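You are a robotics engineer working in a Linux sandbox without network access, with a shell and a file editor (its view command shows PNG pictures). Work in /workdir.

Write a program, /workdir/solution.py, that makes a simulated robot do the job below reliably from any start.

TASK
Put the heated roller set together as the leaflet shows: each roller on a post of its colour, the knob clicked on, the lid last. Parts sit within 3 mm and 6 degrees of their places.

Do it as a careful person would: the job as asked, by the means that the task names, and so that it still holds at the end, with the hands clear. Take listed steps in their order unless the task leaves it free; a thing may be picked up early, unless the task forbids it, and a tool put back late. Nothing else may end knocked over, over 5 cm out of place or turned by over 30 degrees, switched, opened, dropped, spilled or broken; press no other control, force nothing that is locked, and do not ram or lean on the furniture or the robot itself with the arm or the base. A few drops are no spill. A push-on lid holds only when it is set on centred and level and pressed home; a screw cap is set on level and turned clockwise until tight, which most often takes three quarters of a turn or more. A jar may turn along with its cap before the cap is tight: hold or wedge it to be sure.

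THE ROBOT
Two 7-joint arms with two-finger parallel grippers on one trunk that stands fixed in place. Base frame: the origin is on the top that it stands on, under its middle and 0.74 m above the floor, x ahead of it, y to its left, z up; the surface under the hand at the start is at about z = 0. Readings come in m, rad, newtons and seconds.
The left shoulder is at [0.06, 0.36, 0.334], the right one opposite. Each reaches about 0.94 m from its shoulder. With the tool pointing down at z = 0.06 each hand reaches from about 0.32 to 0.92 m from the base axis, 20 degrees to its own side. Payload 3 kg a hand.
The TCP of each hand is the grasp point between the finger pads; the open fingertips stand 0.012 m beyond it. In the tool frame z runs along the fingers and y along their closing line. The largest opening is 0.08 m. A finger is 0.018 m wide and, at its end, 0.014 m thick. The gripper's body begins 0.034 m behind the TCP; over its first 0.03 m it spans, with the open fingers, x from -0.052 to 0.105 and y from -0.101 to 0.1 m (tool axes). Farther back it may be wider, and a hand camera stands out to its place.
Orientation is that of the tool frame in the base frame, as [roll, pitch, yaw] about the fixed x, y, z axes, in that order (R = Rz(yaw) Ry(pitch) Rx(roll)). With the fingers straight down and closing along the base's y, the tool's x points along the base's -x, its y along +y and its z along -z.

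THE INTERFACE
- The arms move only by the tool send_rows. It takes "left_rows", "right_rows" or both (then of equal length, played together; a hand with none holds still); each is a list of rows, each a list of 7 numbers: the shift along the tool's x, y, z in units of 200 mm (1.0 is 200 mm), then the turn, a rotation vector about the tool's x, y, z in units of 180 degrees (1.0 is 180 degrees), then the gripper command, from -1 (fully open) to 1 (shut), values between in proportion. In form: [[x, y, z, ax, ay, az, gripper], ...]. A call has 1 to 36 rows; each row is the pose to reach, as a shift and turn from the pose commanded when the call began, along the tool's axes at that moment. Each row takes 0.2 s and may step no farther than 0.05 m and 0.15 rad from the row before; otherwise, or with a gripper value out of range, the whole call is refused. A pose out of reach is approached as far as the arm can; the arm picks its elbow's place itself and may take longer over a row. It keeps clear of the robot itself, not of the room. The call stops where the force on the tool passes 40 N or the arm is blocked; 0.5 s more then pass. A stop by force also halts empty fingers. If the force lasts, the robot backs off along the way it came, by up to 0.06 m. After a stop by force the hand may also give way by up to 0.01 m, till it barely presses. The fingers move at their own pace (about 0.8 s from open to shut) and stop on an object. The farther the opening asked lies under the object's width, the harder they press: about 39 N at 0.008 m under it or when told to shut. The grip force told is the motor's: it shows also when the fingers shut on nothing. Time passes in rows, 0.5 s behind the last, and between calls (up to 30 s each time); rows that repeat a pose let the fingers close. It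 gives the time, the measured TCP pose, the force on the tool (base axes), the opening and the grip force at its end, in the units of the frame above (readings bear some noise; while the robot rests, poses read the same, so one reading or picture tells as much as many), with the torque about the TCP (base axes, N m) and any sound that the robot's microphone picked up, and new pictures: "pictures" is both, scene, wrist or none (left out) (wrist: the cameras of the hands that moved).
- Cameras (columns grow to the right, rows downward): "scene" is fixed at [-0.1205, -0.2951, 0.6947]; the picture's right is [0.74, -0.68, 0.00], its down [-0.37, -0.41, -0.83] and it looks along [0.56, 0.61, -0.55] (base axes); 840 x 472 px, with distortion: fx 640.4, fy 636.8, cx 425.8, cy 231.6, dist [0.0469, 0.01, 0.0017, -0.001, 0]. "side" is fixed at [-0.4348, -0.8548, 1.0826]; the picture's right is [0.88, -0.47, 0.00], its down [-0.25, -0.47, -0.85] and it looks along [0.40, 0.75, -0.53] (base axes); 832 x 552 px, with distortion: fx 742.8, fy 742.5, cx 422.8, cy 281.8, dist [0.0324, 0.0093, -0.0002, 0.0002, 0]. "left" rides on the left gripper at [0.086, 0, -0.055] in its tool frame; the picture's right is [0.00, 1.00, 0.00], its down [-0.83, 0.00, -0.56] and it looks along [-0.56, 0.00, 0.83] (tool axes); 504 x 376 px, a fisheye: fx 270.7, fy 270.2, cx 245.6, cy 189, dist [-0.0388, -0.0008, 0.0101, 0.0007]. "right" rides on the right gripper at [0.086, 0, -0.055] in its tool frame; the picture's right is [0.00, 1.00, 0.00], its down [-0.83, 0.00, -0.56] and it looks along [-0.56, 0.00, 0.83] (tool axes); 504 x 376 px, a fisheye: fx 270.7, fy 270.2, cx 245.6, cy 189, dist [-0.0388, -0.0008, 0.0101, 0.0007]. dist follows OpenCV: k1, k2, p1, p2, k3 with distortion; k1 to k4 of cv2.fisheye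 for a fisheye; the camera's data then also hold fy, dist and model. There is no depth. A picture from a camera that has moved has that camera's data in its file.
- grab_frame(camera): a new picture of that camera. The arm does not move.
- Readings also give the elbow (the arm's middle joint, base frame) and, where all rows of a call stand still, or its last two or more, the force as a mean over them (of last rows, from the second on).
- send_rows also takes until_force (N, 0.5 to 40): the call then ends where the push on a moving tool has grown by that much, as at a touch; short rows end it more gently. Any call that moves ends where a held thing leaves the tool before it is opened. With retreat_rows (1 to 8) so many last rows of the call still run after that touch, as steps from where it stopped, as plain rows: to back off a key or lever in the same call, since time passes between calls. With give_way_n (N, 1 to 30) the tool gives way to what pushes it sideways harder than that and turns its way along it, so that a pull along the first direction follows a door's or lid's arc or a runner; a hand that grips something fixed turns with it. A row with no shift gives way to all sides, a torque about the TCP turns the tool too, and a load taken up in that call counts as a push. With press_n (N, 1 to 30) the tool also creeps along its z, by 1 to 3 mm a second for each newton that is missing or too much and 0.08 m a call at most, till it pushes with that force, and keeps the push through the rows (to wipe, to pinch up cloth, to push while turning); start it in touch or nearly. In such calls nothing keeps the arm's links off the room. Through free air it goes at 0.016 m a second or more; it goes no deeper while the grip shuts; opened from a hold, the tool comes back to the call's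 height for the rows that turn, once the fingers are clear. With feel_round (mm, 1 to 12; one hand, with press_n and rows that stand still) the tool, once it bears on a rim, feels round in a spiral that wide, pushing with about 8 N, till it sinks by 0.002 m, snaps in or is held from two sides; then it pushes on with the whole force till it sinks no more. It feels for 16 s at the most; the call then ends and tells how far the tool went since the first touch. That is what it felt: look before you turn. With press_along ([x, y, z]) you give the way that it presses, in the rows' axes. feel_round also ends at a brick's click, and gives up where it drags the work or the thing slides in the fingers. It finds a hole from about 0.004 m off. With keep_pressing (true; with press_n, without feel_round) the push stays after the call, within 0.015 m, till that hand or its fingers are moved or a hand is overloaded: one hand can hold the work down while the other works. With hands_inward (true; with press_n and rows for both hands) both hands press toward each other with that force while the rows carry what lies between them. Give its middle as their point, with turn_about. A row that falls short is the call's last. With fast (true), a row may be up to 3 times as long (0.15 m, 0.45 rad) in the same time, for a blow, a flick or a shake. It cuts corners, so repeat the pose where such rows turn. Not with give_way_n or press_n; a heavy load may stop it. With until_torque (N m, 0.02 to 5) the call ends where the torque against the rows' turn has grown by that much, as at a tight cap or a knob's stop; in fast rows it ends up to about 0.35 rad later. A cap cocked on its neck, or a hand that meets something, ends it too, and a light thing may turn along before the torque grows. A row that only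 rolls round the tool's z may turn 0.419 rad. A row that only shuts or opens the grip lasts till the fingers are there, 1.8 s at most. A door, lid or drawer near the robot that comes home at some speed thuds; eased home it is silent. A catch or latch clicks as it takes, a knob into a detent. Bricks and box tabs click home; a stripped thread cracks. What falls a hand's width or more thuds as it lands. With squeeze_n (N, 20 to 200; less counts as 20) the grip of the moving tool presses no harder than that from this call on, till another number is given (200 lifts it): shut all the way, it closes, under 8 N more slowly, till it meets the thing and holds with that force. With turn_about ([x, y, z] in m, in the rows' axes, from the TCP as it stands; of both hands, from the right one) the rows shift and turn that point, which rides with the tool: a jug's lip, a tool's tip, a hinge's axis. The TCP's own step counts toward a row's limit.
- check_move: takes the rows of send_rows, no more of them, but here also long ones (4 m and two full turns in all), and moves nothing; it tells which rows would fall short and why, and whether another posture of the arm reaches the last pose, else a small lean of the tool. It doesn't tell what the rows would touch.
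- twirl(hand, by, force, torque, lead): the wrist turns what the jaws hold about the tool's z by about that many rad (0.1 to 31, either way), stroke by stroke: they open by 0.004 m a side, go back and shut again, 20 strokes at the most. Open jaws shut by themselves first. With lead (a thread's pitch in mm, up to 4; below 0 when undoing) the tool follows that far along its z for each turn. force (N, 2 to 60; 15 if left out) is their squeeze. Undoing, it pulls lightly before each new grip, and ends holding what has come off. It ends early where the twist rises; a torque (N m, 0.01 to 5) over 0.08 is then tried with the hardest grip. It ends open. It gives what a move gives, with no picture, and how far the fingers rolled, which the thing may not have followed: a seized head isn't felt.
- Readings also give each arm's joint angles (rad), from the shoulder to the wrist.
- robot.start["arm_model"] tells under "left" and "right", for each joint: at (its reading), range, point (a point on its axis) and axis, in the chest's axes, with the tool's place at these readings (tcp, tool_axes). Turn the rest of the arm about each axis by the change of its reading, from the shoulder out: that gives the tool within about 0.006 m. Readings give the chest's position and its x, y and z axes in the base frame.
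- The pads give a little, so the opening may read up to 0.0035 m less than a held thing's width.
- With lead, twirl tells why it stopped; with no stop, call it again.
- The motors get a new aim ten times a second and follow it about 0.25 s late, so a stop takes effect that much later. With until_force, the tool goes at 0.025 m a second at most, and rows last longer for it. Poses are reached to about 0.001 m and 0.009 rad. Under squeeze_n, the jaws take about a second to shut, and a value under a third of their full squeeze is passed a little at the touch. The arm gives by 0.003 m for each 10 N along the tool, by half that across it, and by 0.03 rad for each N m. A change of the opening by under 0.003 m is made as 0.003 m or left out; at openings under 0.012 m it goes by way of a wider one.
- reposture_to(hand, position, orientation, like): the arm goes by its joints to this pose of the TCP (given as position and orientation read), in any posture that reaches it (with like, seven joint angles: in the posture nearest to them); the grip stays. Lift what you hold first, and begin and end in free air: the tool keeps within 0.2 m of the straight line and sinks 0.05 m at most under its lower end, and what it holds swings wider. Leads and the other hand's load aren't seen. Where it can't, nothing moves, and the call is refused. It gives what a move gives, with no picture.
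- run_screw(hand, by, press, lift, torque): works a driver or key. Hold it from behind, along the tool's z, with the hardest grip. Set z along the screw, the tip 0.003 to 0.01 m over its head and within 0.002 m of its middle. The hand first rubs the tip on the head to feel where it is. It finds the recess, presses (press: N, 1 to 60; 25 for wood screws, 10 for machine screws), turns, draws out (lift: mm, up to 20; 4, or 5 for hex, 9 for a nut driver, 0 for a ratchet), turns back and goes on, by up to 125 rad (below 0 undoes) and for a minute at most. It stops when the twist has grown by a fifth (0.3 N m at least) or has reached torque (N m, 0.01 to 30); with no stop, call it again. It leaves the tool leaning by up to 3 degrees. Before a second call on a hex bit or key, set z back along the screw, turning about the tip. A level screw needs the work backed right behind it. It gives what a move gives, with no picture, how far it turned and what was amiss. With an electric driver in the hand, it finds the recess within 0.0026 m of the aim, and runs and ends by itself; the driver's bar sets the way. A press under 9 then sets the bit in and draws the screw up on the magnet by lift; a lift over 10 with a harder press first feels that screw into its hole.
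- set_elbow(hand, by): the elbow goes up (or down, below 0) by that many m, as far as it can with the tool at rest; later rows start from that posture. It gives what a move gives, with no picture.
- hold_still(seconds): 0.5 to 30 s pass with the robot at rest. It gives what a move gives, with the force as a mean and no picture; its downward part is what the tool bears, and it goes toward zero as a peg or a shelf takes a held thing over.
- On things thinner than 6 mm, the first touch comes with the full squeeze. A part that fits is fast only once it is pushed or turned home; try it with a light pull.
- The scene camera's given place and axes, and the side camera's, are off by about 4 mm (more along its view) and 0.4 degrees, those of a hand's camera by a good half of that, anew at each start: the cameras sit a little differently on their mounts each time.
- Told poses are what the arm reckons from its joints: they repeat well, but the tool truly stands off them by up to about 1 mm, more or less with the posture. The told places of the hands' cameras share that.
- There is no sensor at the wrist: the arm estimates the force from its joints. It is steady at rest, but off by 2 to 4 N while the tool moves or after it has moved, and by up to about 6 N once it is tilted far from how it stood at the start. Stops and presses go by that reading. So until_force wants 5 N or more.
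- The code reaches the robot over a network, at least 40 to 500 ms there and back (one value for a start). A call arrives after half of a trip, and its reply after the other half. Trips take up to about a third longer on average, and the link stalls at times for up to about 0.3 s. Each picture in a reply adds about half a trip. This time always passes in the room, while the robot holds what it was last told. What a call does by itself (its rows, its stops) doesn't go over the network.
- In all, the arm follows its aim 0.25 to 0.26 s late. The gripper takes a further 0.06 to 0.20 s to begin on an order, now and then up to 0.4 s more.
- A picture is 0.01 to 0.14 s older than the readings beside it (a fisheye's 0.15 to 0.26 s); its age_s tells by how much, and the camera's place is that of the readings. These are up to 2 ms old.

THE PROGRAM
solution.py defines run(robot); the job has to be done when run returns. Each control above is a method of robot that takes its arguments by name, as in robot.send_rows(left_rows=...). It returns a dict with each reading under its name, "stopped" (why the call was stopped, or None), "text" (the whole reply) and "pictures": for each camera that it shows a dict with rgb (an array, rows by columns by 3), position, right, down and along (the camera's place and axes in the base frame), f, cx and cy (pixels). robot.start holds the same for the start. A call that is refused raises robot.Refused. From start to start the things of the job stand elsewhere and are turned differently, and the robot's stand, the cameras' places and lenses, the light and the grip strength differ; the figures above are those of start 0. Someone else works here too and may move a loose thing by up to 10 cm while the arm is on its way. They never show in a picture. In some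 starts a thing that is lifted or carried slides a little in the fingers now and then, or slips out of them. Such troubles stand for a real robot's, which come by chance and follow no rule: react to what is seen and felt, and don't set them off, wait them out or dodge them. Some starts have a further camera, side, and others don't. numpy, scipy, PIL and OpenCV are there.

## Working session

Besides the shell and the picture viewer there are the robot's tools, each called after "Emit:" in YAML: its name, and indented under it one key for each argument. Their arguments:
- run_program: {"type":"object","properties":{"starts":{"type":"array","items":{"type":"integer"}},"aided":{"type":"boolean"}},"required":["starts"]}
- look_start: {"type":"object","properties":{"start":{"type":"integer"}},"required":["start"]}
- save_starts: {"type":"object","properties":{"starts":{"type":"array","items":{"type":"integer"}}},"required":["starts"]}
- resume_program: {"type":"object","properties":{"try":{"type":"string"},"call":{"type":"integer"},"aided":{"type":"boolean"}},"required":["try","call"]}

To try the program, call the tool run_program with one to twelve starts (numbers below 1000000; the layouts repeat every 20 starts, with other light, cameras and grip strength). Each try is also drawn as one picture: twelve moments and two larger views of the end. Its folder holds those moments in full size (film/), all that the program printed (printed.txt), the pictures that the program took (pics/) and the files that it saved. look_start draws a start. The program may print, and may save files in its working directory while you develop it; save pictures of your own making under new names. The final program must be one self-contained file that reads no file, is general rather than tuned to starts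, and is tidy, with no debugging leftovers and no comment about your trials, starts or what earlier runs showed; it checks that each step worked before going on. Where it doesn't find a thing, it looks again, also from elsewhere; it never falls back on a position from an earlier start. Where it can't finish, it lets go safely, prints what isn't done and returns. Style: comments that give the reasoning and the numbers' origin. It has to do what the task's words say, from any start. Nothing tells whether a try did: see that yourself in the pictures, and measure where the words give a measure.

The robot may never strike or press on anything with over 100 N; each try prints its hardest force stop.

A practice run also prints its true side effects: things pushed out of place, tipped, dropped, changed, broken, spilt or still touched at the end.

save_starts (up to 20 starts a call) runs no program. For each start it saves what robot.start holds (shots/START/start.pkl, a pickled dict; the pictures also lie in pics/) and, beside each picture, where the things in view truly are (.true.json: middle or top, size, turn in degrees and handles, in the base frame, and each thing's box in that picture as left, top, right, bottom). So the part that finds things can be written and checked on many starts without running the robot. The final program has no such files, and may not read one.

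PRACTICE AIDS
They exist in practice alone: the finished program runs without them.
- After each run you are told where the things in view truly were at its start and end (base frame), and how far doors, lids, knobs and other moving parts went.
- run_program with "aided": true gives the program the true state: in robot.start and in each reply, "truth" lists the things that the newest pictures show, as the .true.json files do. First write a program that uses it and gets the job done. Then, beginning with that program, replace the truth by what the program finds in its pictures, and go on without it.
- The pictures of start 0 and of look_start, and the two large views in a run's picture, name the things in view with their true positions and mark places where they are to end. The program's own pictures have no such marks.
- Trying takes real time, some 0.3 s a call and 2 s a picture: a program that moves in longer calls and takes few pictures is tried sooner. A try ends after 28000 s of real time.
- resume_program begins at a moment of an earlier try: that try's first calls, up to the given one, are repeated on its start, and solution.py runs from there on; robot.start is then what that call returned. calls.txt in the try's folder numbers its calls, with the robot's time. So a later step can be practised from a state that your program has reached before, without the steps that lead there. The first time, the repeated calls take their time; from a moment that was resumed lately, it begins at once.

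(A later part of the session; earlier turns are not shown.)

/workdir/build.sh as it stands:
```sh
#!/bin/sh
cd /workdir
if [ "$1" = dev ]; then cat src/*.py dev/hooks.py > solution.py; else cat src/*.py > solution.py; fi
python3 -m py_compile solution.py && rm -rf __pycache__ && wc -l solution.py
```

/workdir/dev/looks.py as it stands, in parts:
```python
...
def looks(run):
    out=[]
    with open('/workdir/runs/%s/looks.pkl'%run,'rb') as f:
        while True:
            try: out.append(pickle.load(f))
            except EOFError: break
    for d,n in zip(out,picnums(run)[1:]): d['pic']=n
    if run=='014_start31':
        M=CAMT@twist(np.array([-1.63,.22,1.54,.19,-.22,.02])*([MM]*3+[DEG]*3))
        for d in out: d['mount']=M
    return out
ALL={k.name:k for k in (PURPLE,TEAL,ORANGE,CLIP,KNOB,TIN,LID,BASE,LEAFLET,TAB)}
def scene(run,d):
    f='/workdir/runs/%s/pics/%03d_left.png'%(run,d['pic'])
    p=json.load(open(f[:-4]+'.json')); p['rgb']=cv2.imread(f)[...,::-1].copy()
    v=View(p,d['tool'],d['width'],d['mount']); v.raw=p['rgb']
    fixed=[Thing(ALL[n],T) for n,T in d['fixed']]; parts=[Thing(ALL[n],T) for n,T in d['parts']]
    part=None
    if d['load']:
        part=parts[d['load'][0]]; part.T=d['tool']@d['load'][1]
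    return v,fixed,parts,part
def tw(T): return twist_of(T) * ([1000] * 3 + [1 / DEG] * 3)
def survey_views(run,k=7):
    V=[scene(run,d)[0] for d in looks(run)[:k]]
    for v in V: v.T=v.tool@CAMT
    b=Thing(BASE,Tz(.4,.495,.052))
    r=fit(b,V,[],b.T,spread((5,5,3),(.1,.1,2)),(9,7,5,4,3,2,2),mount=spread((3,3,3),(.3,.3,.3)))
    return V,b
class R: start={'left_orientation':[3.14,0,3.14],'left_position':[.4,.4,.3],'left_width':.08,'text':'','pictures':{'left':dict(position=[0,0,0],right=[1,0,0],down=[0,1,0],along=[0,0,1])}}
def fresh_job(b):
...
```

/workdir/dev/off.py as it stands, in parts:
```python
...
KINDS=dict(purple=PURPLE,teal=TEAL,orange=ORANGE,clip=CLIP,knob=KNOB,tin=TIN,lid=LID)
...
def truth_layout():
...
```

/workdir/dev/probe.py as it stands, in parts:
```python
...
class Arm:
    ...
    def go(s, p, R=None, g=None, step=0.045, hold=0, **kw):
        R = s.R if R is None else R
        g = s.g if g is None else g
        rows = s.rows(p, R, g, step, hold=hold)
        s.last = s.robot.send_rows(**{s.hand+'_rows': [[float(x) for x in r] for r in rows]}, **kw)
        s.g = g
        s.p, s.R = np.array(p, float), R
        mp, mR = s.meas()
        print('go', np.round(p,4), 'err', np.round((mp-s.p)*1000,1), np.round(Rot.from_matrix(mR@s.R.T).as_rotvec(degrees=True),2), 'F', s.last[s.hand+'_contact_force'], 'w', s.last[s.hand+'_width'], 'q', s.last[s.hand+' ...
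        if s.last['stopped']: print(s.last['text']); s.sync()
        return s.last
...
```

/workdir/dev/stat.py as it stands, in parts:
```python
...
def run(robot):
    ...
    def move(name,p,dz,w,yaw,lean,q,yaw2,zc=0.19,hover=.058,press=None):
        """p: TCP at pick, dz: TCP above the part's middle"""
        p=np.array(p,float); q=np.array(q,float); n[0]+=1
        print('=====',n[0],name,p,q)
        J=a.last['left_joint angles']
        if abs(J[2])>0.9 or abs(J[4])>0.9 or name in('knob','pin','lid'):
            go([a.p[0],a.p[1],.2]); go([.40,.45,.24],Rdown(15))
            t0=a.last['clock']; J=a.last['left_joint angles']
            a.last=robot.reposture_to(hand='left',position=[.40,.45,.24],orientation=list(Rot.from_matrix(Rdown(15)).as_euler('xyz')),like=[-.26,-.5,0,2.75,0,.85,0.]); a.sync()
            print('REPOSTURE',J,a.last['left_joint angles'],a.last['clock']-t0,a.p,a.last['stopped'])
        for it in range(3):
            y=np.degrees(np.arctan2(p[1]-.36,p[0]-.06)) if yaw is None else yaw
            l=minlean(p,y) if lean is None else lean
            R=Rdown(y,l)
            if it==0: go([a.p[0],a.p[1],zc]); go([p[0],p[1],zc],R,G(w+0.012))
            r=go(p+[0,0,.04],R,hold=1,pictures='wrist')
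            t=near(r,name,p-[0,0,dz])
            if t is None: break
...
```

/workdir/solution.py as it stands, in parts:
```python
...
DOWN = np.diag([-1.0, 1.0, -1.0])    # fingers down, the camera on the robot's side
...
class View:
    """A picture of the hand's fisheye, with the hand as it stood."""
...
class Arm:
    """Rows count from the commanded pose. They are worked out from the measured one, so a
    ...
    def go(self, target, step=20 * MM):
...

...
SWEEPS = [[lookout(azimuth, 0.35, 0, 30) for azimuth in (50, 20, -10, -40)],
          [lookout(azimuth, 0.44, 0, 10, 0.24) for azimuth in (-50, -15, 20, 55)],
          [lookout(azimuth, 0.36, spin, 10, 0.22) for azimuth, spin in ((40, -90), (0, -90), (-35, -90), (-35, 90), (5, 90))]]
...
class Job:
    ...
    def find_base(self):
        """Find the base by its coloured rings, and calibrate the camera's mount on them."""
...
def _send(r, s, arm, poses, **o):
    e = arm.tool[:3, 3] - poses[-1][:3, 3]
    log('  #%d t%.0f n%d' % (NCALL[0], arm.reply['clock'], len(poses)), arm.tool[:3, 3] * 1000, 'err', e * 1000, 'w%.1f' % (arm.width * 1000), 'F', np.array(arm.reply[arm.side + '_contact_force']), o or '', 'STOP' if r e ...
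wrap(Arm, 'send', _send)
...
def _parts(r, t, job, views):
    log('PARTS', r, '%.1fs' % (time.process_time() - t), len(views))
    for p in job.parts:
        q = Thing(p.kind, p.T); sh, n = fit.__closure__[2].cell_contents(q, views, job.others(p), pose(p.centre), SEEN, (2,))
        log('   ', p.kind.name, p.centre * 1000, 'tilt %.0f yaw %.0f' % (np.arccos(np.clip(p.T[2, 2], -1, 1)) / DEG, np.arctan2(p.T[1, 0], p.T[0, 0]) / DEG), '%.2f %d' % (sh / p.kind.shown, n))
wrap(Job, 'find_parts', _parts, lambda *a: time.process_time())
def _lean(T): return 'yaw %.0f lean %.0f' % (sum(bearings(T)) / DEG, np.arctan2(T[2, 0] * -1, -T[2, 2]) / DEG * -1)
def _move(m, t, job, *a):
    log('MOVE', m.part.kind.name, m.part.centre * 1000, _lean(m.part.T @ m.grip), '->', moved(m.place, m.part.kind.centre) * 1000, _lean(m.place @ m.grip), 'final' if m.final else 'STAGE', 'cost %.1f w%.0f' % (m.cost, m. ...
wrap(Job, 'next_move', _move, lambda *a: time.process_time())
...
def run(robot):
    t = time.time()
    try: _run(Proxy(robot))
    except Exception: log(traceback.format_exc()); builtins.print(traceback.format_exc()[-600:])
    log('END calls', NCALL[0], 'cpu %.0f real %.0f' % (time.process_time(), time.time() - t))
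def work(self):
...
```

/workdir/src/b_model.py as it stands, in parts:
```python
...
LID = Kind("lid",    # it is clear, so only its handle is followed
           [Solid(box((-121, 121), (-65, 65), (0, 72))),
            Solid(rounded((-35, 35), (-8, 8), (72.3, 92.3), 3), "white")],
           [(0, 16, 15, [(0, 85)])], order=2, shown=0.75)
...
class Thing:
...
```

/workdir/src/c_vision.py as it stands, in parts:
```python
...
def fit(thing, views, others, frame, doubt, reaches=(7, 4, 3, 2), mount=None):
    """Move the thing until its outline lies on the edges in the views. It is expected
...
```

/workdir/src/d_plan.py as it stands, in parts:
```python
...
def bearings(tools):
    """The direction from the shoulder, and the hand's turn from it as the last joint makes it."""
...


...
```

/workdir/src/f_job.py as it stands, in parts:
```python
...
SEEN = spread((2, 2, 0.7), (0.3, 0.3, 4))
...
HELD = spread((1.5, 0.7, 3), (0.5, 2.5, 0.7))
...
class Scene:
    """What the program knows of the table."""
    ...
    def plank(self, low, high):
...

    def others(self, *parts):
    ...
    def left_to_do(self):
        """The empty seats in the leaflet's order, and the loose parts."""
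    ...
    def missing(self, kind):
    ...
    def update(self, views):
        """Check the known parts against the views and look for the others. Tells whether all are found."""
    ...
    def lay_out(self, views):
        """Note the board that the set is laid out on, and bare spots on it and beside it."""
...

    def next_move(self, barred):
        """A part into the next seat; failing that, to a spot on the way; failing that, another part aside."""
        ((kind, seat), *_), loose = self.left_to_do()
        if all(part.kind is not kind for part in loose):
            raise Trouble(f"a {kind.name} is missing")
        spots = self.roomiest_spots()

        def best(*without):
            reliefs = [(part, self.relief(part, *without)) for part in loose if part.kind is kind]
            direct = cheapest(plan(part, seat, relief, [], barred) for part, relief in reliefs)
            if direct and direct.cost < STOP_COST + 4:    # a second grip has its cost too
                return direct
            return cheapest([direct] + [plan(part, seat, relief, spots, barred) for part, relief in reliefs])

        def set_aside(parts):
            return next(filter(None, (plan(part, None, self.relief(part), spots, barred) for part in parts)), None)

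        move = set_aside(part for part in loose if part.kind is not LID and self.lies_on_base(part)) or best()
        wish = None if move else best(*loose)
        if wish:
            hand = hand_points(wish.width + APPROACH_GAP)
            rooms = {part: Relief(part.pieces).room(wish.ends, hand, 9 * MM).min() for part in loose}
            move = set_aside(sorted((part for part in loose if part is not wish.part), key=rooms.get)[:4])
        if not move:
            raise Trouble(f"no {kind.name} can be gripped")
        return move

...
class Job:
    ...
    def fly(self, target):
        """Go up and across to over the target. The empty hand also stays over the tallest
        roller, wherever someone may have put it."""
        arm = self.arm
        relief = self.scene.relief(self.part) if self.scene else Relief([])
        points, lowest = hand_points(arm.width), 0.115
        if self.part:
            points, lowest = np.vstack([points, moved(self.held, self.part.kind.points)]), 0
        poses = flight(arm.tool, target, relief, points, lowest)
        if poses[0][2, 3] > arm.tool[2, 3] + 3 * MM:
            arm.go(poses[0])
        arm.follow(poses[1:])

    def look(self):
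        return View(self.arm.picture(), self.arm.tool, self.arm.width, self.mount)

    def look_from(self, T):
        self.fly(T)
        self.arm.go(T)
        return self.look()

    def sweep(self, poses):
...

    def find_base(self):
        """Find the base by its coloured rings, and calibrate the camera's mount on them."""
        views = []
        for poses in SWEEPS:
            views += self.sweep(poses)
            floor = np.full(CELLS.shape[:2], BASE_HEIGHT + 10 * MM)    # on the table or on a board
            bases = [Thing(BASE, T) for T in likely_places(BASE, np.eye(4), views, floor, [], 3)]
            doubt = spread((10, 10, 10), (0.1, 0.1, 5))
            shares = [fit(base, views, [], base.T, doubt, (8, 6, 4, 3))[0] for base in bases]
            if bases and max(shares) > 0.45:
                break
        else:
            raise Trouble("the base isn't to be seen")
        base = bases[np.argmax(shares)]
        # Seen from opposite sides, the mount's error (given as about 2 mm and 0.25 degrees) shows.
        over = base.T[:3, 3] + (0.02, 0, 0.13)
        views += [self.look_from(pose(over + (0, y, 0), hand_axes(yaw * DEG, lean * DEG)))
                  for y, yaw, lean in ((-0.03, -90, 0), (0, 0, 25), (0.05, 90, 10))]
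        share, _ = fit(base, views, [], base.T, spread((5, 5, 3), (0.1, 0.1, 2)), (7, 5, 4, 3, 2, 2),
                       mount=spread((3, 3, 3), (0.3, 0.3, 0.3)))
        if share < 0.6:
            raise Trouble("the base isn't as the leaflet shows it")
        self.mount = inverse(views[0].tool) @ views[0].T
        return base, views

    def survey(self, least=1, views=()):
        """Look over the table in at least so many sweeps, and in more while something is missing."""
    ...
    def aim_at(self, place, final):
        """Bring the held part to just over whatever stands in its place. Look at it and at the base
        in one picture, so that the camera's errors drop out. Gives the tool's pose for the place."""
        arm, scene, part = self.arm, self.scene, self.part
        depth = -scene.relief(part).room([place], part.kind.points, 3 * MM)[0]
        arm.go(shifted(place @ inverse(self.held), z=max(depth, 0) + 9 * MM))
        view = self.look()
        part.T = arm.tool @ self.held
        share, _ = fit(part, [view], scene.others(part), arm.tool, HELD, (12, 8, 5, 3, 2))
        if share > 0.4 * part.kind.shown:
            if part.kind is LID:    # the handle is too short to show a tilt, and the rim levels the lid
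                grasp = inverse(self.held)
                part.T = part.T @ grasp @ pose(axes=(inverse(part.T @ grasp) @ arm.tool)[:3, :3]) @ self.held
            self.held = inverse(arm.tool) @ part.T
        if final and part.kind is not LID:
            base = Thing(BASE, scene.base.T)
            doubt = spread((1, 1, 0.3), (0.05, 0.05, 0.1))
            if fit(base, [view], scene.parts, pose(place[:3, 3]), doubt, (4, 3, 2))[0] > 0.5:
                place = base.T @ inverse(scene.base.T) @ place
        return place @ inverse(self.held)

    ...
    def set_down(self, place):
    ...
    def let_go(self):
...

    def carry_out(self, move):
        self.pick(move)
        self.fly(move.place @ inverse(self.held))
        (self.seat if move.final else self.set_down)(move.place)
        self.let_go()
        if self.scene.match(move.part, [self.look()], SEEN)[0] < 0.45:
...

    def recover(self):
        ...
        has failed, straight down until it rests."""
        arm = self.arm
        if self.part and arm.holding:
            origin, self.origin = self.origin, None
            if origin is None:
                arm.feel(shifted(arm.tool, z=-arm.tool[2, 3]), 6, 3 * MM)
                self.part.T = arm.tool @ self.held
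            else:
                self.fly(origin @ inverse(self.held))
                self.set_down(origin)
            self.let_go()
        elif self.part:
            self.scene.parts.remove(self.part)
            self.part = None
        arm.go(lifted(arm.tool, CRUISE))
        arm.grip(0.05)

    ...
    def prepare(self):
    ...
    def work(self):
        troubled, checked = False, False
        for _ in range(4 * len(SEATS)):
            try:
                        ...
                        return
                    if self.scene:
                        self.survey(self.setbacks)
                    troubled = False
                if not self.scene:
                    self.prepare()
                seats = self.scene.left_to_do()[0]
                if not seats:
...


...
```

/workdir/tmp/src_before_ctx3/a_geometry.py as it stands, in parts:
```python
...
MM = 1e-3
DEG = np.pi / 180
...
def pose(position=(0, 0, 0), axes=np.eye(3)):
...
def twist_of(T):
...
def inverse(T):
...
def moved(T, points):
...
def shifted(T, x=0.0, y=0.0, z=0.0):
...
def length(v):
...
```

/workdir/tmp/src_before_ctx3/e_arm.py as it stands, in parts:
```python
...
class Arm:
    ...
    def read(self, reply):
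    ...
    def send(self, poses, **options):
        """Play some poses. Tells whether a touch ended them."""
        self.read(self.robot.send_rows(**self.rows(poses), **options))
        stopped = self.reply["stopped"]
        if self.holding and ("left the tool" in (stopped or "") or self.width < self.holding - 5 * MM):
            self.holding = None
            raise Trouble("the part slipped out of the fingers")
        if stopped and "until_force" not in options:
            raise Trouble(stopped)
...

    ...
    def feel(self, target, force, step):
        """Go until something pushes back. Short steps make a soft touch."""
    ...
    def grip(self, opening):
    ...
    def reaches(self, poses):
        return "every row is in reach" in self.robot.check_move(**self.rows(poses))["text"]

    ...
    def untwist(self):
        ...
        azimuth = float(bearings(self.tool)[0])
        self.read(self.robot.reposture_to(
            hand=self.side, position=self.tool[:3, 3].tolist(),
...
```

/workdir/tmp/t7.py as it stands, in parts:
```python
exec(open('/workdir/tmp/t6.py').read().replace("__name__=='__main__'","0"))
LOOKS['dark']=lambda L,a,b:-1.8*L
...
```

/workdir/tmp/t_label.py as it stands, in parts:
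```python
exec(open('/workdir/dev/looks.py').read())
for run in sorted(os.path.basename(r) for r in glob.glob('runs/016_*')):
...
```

```bash
cd /workdir && cat > tmp/ed.py <<'E'
def sub(path, old, new):
    path='/workdir/'+path
    s=open(path).read()
    assert s.count(old)==1,(path,old[:80],s.count(old))
    open(path,'w').write(s.replace(old,new))
E
python3 - <<'E'
import sys; sys.path.insert(0,'/workdir/tmp')
from ed import sub
F='src/f_job.py'
sub(F,'''        share, _ = fit(part, [view], scene.others(part), arm.tool, HELD, (12, 8, 5, 3, 2))
        if share > 0.4 * part.kind.shown:
            if part.kind is LID:    # the handle is too short to show a tilt, and the rim levels the lid
                grasp = inverse(self.held)
                part.T = part.T @ grasp @ pose(axes=(inverse(part.T @ grasp) @ arm.tool)[:3, :3]) @ self.held
            self.held''','''        doubt = HELD * (1, 1, 1, 0.1, 0.1, 1) if part.kind is LID else HELD    # the lid hangs level by its weight
        if fit(part, [view], scene.others(part), arm.tool, doubt, (12, 8, 5, 3, 2))[0] > 0.4 * part.kind.shown:
            self.held''')
sub(F,'''        if self.part and arm.holding:
            origin, self.origin = self.origin, None
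            if origin is None:
                arm.feel(shifted(arm.tool, z=-arm.tool[2, 3]), 6, 3 * MM)
                self.part.T = arm.tool @ self.held
            else:
                self.fly(origin @ inverse(self.held))
                self.set_down(origin)
            self.let_go()
        elif self.part:
            self.scene.parts.remove(self.part)
            self.part = None
''','''        if self.part:
            arm.grip(0)
            origin, self.origin = self.origin, None
            if arm.width < 3 * MM:
                self.scene.parts.remove(self.part)
                self.part = None
            elif origin is None:
                arm.feel(shifted(arm.tool, z=-arm.tool[2, 3]), 6, 3 * MM)
                self.part.T = arm.tool @ self.held
                self.let_go()
            else:
                self.fly(origin @ inverse(self.held))
                self.set_down(origin)
                self.let_go()
''')
sub(F,'''        troubled, checked = False, False
''','''        prepared = troubled = checked = False
''')
sub(F,'''                    if self.scene:
                        self.survey(self.setbacks)
                    troubled = False
                if not self.scene:
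                    self.prepare()
''','''                if not prepared:
                    self.prepare()
                elif troubled:
                    self.survey(self.setbacks)
                prepared, troubled = True, False
''')
E
cat > dev/hooks.py <<'E'


# ---- development hooks (not part of the final program)
import builtins, pickle, time, traceback
LOG = open('log.txt', 'w')
def log(*a): builtins.print(*a, file=LOG, flush=True)
def print(*a): log('PRINT #%d' % NCALL[0], *a); builtins.print(*a)
np.set_printoptions(precision=1, suppress=True, linewidth=200)
def tw(T): return twist_of(T) * ([1000] * 3 + [1 / DEG] * 3)
def wrap(cls, name, after=None, before=None):
    f = getattr(cls, name) if cls else globals()[name]
    def g(*a, **k):
        s = before(*a, **k) if before else None
        r = f(*a, **k)
        if after: after(r, s, *a, **k)
        return r
    setattr(cls, name, g) if cls else globals().__setitem__(name, g)
NCALL = [0]; RAWFIT = fit
class Proxy:
    def __init__(s, r): s._r = r; s.start = r.start; s.Refused = r.Refused
    def __getattr__(s, n):
        f = getattr(s._r, n)
        def g(**k):
            NCALL[0] += 1; r = f(**k)
            if n == 'check_move' and 'every row is in reach' not in r['text']: log('CHECK', r['text'][:400])
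            if n == 'reposture_to': log('REPOSTURE', r['left_joint angles'])
            if n == 'send_rows' and r['stopped'] and ('until_force' not in k or 'left the' in r['stopped']): log('STOPPED #%d' % NCALL[0], r['stopped'], r['left_position'], r['left_width'], r['text'].partition('heard')[2][:60])
            return r
        return g
def _send(r, s, arm, poses, **o):
    e = arm.tool[:3, 3] - poses[-1][:3, 3]
    log('  #%d t%.0f n%d' % (NCALL[0], arm.reply['clock'], len(poses)), arm.tool[:3, 3] * 1000, 'err', e * 1000, 'w%.1f' % (arm.width * 1000), 'F', np.array(arm.reply[arm.side + '_contact_force']), o or '', 'STOP' if r else '', arm.reply['text'].partition('heard')[2][:40].strip())
wrap(Arm, 'send', _send)
def _state(job):
    sc = job.scene
    return dict(n=NCALL[0], tool=job.arm.tool, width=job.arm.width, mount=job.mount, fixed=[(t.kind.name, t.T) for t in sc.fixed] if sc else [], parts=[(t.kind.name, t.T) for t in sc.parts] if sc else [],
                load=job.part and (sc.parts.index(job.part), job.held), spots=sc and sc.spots, board=sc and sc.board.kind.corners, clicked=sc and sc.clicked)
def _look(v, s, job):
    stage = (['other'] + [f.name for f in traceback.extract_stack() if f.name in ('survey', 'find_base', 'pick', 'aim_at', 'carry_out')])[-1]
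    pickle.dump(dict(_state(job), stage=stage), open('looks.pkl', 'ab'))
wrap(Job, 'look', _look)
def _fit(r, T0, thing, views, others, frame, *a, **k):
    names = [f.name for f in traceback.extract_stack()]
    if 'update' not in names:
        log('    fit', thing.kind.name, '%.2f %d' % (r[0] / thing.kind.shown, r[1]), 'at', thing.T[:3, 3] * 1000, 'by', tw(inverse(frame) @ thing.T @ inverse(T0) @ frame))
wrap(None, 'fit', _fit, lambda thing, *a, **k: thing.T)
def _parts(r, t, sc, views):
    log('PARTS', r, '%.1fs' % (time.process_time() - t), len(views))
    loose = sc.left_to_do()[1]
    for p in sc.parts:
        q = Thing(p.kind, p.T); sh, n = RAWFIT(q, views, sc.others(p), pose(p.centre), SEEN, (2,))
        log('    part', p.kind.name, p.centre * 1000, 'tilt %.0f yaw %.0f' % (np.arccos(np.clip(p.T[2, 2], -1, 1)) / DEG, np.arctan2(p.T[1, 0], p.T[0, 0]) / DEG), '%.2f %d' % (sh / p.kind.shown, n), 'loose' if p in loose else 'seated')
wrap(Scene, 'update', _parts, lambda *a: time.process_time())
def _lean(T): return 'yaw %.0f lean %.0f' % (sum(bearings(T)) / DEG, np.arctan2(T[2, 0], -T[2, 2]) / DEG)
def _move(m, t, sc, *a):
    log('MOVE #%d' % NCALL[0], m.part.kind.name, (m.part.centre * 1000).round(), _lean(m.ends[0]), '->', (moved(m.place, m.part.kind.centre) * 1000).round(), _lean(m.ends[1]), 'final' if m.final else 'STAGE', 'cost %.1f w%.0f' % (m.cost, m.width * 1000), 'tcp', (m.grip[:3, 3] * 1000).round(), '%.1fs' % (time.process_time() - t))
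wrap(Scene, 'next_move', _move, lambda *a: time.process_time())
wrap(Job, 'find_base', lambda r, s, job: log('BASE', tw(r[0].T), 'mount', tw(inverse(pose([.086,0,-.055],Rotation.from_matrix(np.array([[0,1,0],[-.8274,0,-.5617],[-.5617,0,.8274]]).T).as_matrix())) @ job.mount)))
wrap(Scene, 'lay_out', lambda r, s, sc, v: log('SPOTS', len(sc.spots)))
_run = run
def run(robot):
    t = time.time()
    try: _run(Proxy(robot))
    except Exception: log(traceback.format_exc()); builtins.print(traceback.format_exc()[-600:])
    log('END calls', NCALL[0], 'cpu %.0f real %.0f' % (time.process_time(), time.time() - t))
E
python3 - <<'E'
import sys; sys.path.insert(0,'/workdir/tmp')
from ed import sub
s=open('/workdir/dev/looks.py').read()
s=s[:s.index('class R:')]
s+='''def lean(T): return 'yaw %.0f lean %.0f' % (sum(bearings(T)) / DEG, np.arctan2(T[2, 0], -T[2, 2]) / DEG)
def show_move(m,t=0): print(m.part.kind.name,(m.part.centre*1000).round(),lean(m.ends[0]),'->',(moved(m.place,m.part.kind.centre)*1000).round(),lean(m.ends[1]),'final' if m.final else 'STAGE','%.1f'%m.cost,'w%.0f'%(m.width*1000),(m.grip[:3,3]*1000).round(),'%.1fs'%t)
def scene_of(d):
    fixed=[Thing(ALL[n],T) for n,T in d['fixed']]
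    sc=Scene(fixed[0]); sc.fixed=fixed; sc.parts=[Thing(ALL[n],T) for n,T in d['parts']]
    sc.spots=d['spots']; sc.board=sc.plank(d['board'].min(0)/MM,d['board'].max(0)/MM); sc.clicked=d['clicked']
    return sc
'''
open('/workdir/dev/looks.py','w').write(s)
E
cat > dev/t_plan.py <<'E'
exec(open('/workdir/dev/looks.py').read())
V,b=survey_views('016_start1')
sc=Scene(b); t=time.time(); print(sc.update(V),time.time()-t); sc.lay_out(V); print(len(sc.spots))
sc.clicked=True
while sc.left_to_do()[0]:
    t=time.time(); m=sc.next_move([]); show_move(m,time.time()-t); m.part.T=m.place
E
python3 dev/t_plan.py
```

```text
True 26.241718769073486
35
purple roller [442. 182.  43.] yaw -43 lean -0 -> [465. 588.  83.] yaw 45 lean -0 final 0.1 w35 [ 0.  0. 57.] 3.6s
purple roller [442. 320.  42.] yaw -27 lean -0 -> [465. 541.  83.] yaw 45 lean -0 final 1.1 w35 [ 0.  0. 57.] 2.2s
purple roller [297. 251.  42.] yaw -30 lean 20 -> [465. 494.  83.] yaw -45 lean 20 final 2.5 w35 [ 1. -1. 57.] 1.7s
purple roller [226. 182.  41.] yaw -54 lean 25 -> [465. 447.  83.] yaw -60 lean 25 final 3.3 w35 [ 1. -1. 57.] 1.4s
teal roller [442. 251.  42.] yaw -36 lean -0 -> [422. 588.  83.] yaw 30 lean -0 final 0.0 w29 [ 0.  0. 57.] 2.9s
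teal roller [369. 251.  42.] yaw -34 lean -0 -> [422. 541.  83.] yaw 45 lean -0 final 3.7 w29 [ 0.  0. 57.] 2.1s
teal roller [297. 181.  42.] yaw -44 lean 5 -> [422. 494.  83.] yaw -45 lean 5 final 4.9 w29 [ 0. -0. 57.] 1.8s
teal roller [225. 320.  42.] yaw -40 lean 40 -> [422. 447.  83.] yaw -30 lean 40 final 16.0 w29 [ 4. -4. 59.] 2.1s
orange roller [369. 182.  42.] yaw -38 lean 5 -> [384. 588.  83.] yaw 15 lean 5 final 0.1 w24 [ 0. -0. 57.] 2.8s
orange roller [370. 320.  42.] yaw -16 lean 10 -> [384. 541.  83.] yaw 15 lean 10 final 1.3 w24 [ 1. -0. 57.] 2.0s
orange roller [297. 320.  41.] yaw -12 lean 25 -> [384. 494.  83.] yaw -0 lean 25 final 3.0 w24 [ 2. -0. 57.] 1.7s
orange roller [226. 251.  42.] yaw -40 lean 30 -> [384. 447.  83.] yaw -0 lean 30 final 5.5 w24 [ 1. -1. 56.] 1.4s
clip [240. 590.  33.] yaw 92 lean 15 -> [470. 400.  75.] yaw -0 lean 15 final 4.5 w19 [-2.  0. 50.] 1.6s
clip [241. 530.  32.] yaw 92 lean 30 -> [398. 237.  35.] yaw -30 lean 30 STAGE 14.4 w19 [ 2.  0. 45.] 4.7s
clip [398. 237.  35.] yaw -30 lean 5 -> [440. 400.  75.] yaw -0 lean 5 final 1.1 w19 [ 0.  0. 46.] 1.6s
clip [241. 470.  32.] yaw 91 lean 40 -> [398. 237.  35.] yaw -30 lean 40 STAGE 19.0 w19 [ 5.  0. 48.] 2.8s
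clip [398. 237.  35.] yaw -30 lean 0 -> [410. 400.  75.] yaw -0 lean -0 final 1.5 w19 [ 0.  0. 50.] 1.3sTraceback (most recent call last):
  File "/workdir/dev/t_plan.py", line 6, in <module>
    t=time.time(); m=sc.next_move([]); show_move(m,time.time()-t); m.part.T=m.place
                     ~~~~~~~~~~~~^^^^
  File "solution.py", line 966, in next_move
    bottom = moved(aim, hand_points(arm.opening))[:, 2].min()
        ^^^^^^^^^^^^^^^^^^^^^^^^^^^^^^^^^^^^^^^^^^^^^^^
Trouble: no clip can be gripped
```

```bash
cd /workdir && cat > tmp/t_det.py <<'E'
exec(open('/workdir/dev/looks.py').read())
L=truth_layout()
for run in sorted(os.path.basename(r) for r in glob.glob('runs/016_*')):
    V,b=survey_views(run)
    sc=Scene(b); t=time.time(); ok=sc.update(V); t=time.time()-t
    out=[]
    for p in sc.parts:
        q=min((q for q in L if q.kind is p.kind),key=lambda q:length(q.centre-p.centre))
        off=min((twist_of(inverse(q.T)@p.T@w) for w in p.kind.twins),key=lambda v:length(v[3:]))
        e=length(q.centre-p.centre)*1000; a=length(off[3:5] if p.kind.round else off[3:])/DEG
        if e>2.5 or a>4: out.append('%s off %.1f mm %.0f deg %s'%(p.kind.name,e,a,(p.centre*1000).round()))
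    print(run,ok,'%.0fs'%t,out,[k.name for k in KINDS.values() if sc.missing(k)])
E
python3 tmp/t_det.py
```

```text
016_start1 True 25s ['tin off 2.6 mm 2 deg [219. 680.  23.]', 'lid off 12.4 mm 2 deg [385. 732.  69.]', 'clip off 2.9 mm 2 deg [240. 410.  33.]', 'clip off 2.9 mm 2 deg [240. 590.  33.]', 'clip off 3.1 mm 2 deg [241. 530.  32.]', 'clip off 3.5 mm 1 deg [241. 470.  32.]'] []
016_start10 True 25s ['lid off 12.7 mm 2 deg [386. 734.  69.]'] []
016_start12 True 54s ['lid off 13.3 mm 1 deg [386. 732.  70.]', 'clip off 2.9 mm 1 deg [241. 591.  33.]', 'clip off 2.1 mm 6 deg [241. 531.  34.]'] []
016_start14 True 60s ['lid off 13.9 mm 2 deg [386. 731.  72.]', 'clip off 3.1 mm 3 deg [242. 590.  33.]', 'clip off 3.3 mm 14 deg [242. 528.  34.]', 'clip off 2.8 mm 3 deg [241. 470.  33.]'] []
016_start17 True 52s ['purple roller off 2.9 mm 0 deg [441. 182.  46.]', 'lid off 13.8 mm 1 deg [385. 738.  67.]', 'knob off 3.4 mm 0 deg [221. 764.  23.]'] []
016_start2 True 44s ['lid off 13.4 mm 2 deg [385. 733.  70.]'] []
016_start4 True 21s ['lid off 14.2 mm 2 deg [386. 732.  71.]', 'knob off 3.6 mm 0 deg [221. 764.  23.]'] []
016_start5 True 22s ['lid off 744.6 mm 52 deg [290. -11.  60.]'] []
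016_start7 True 56s ['lid off 741.3 mm 52 deg [290.  -8.  61.]', 'clip off 2.9 mm 1 deg [241. 410.  33.]', 'clip off 525.4 mm 80 deg [ 254. -115.   36.]', 'clip off 319.1 mm 102 deg [558. 485.  54.]'] []
016_start8 True 36s ['lid off 13.3 mm 1 deg [385. 734.  70.]'] []
```

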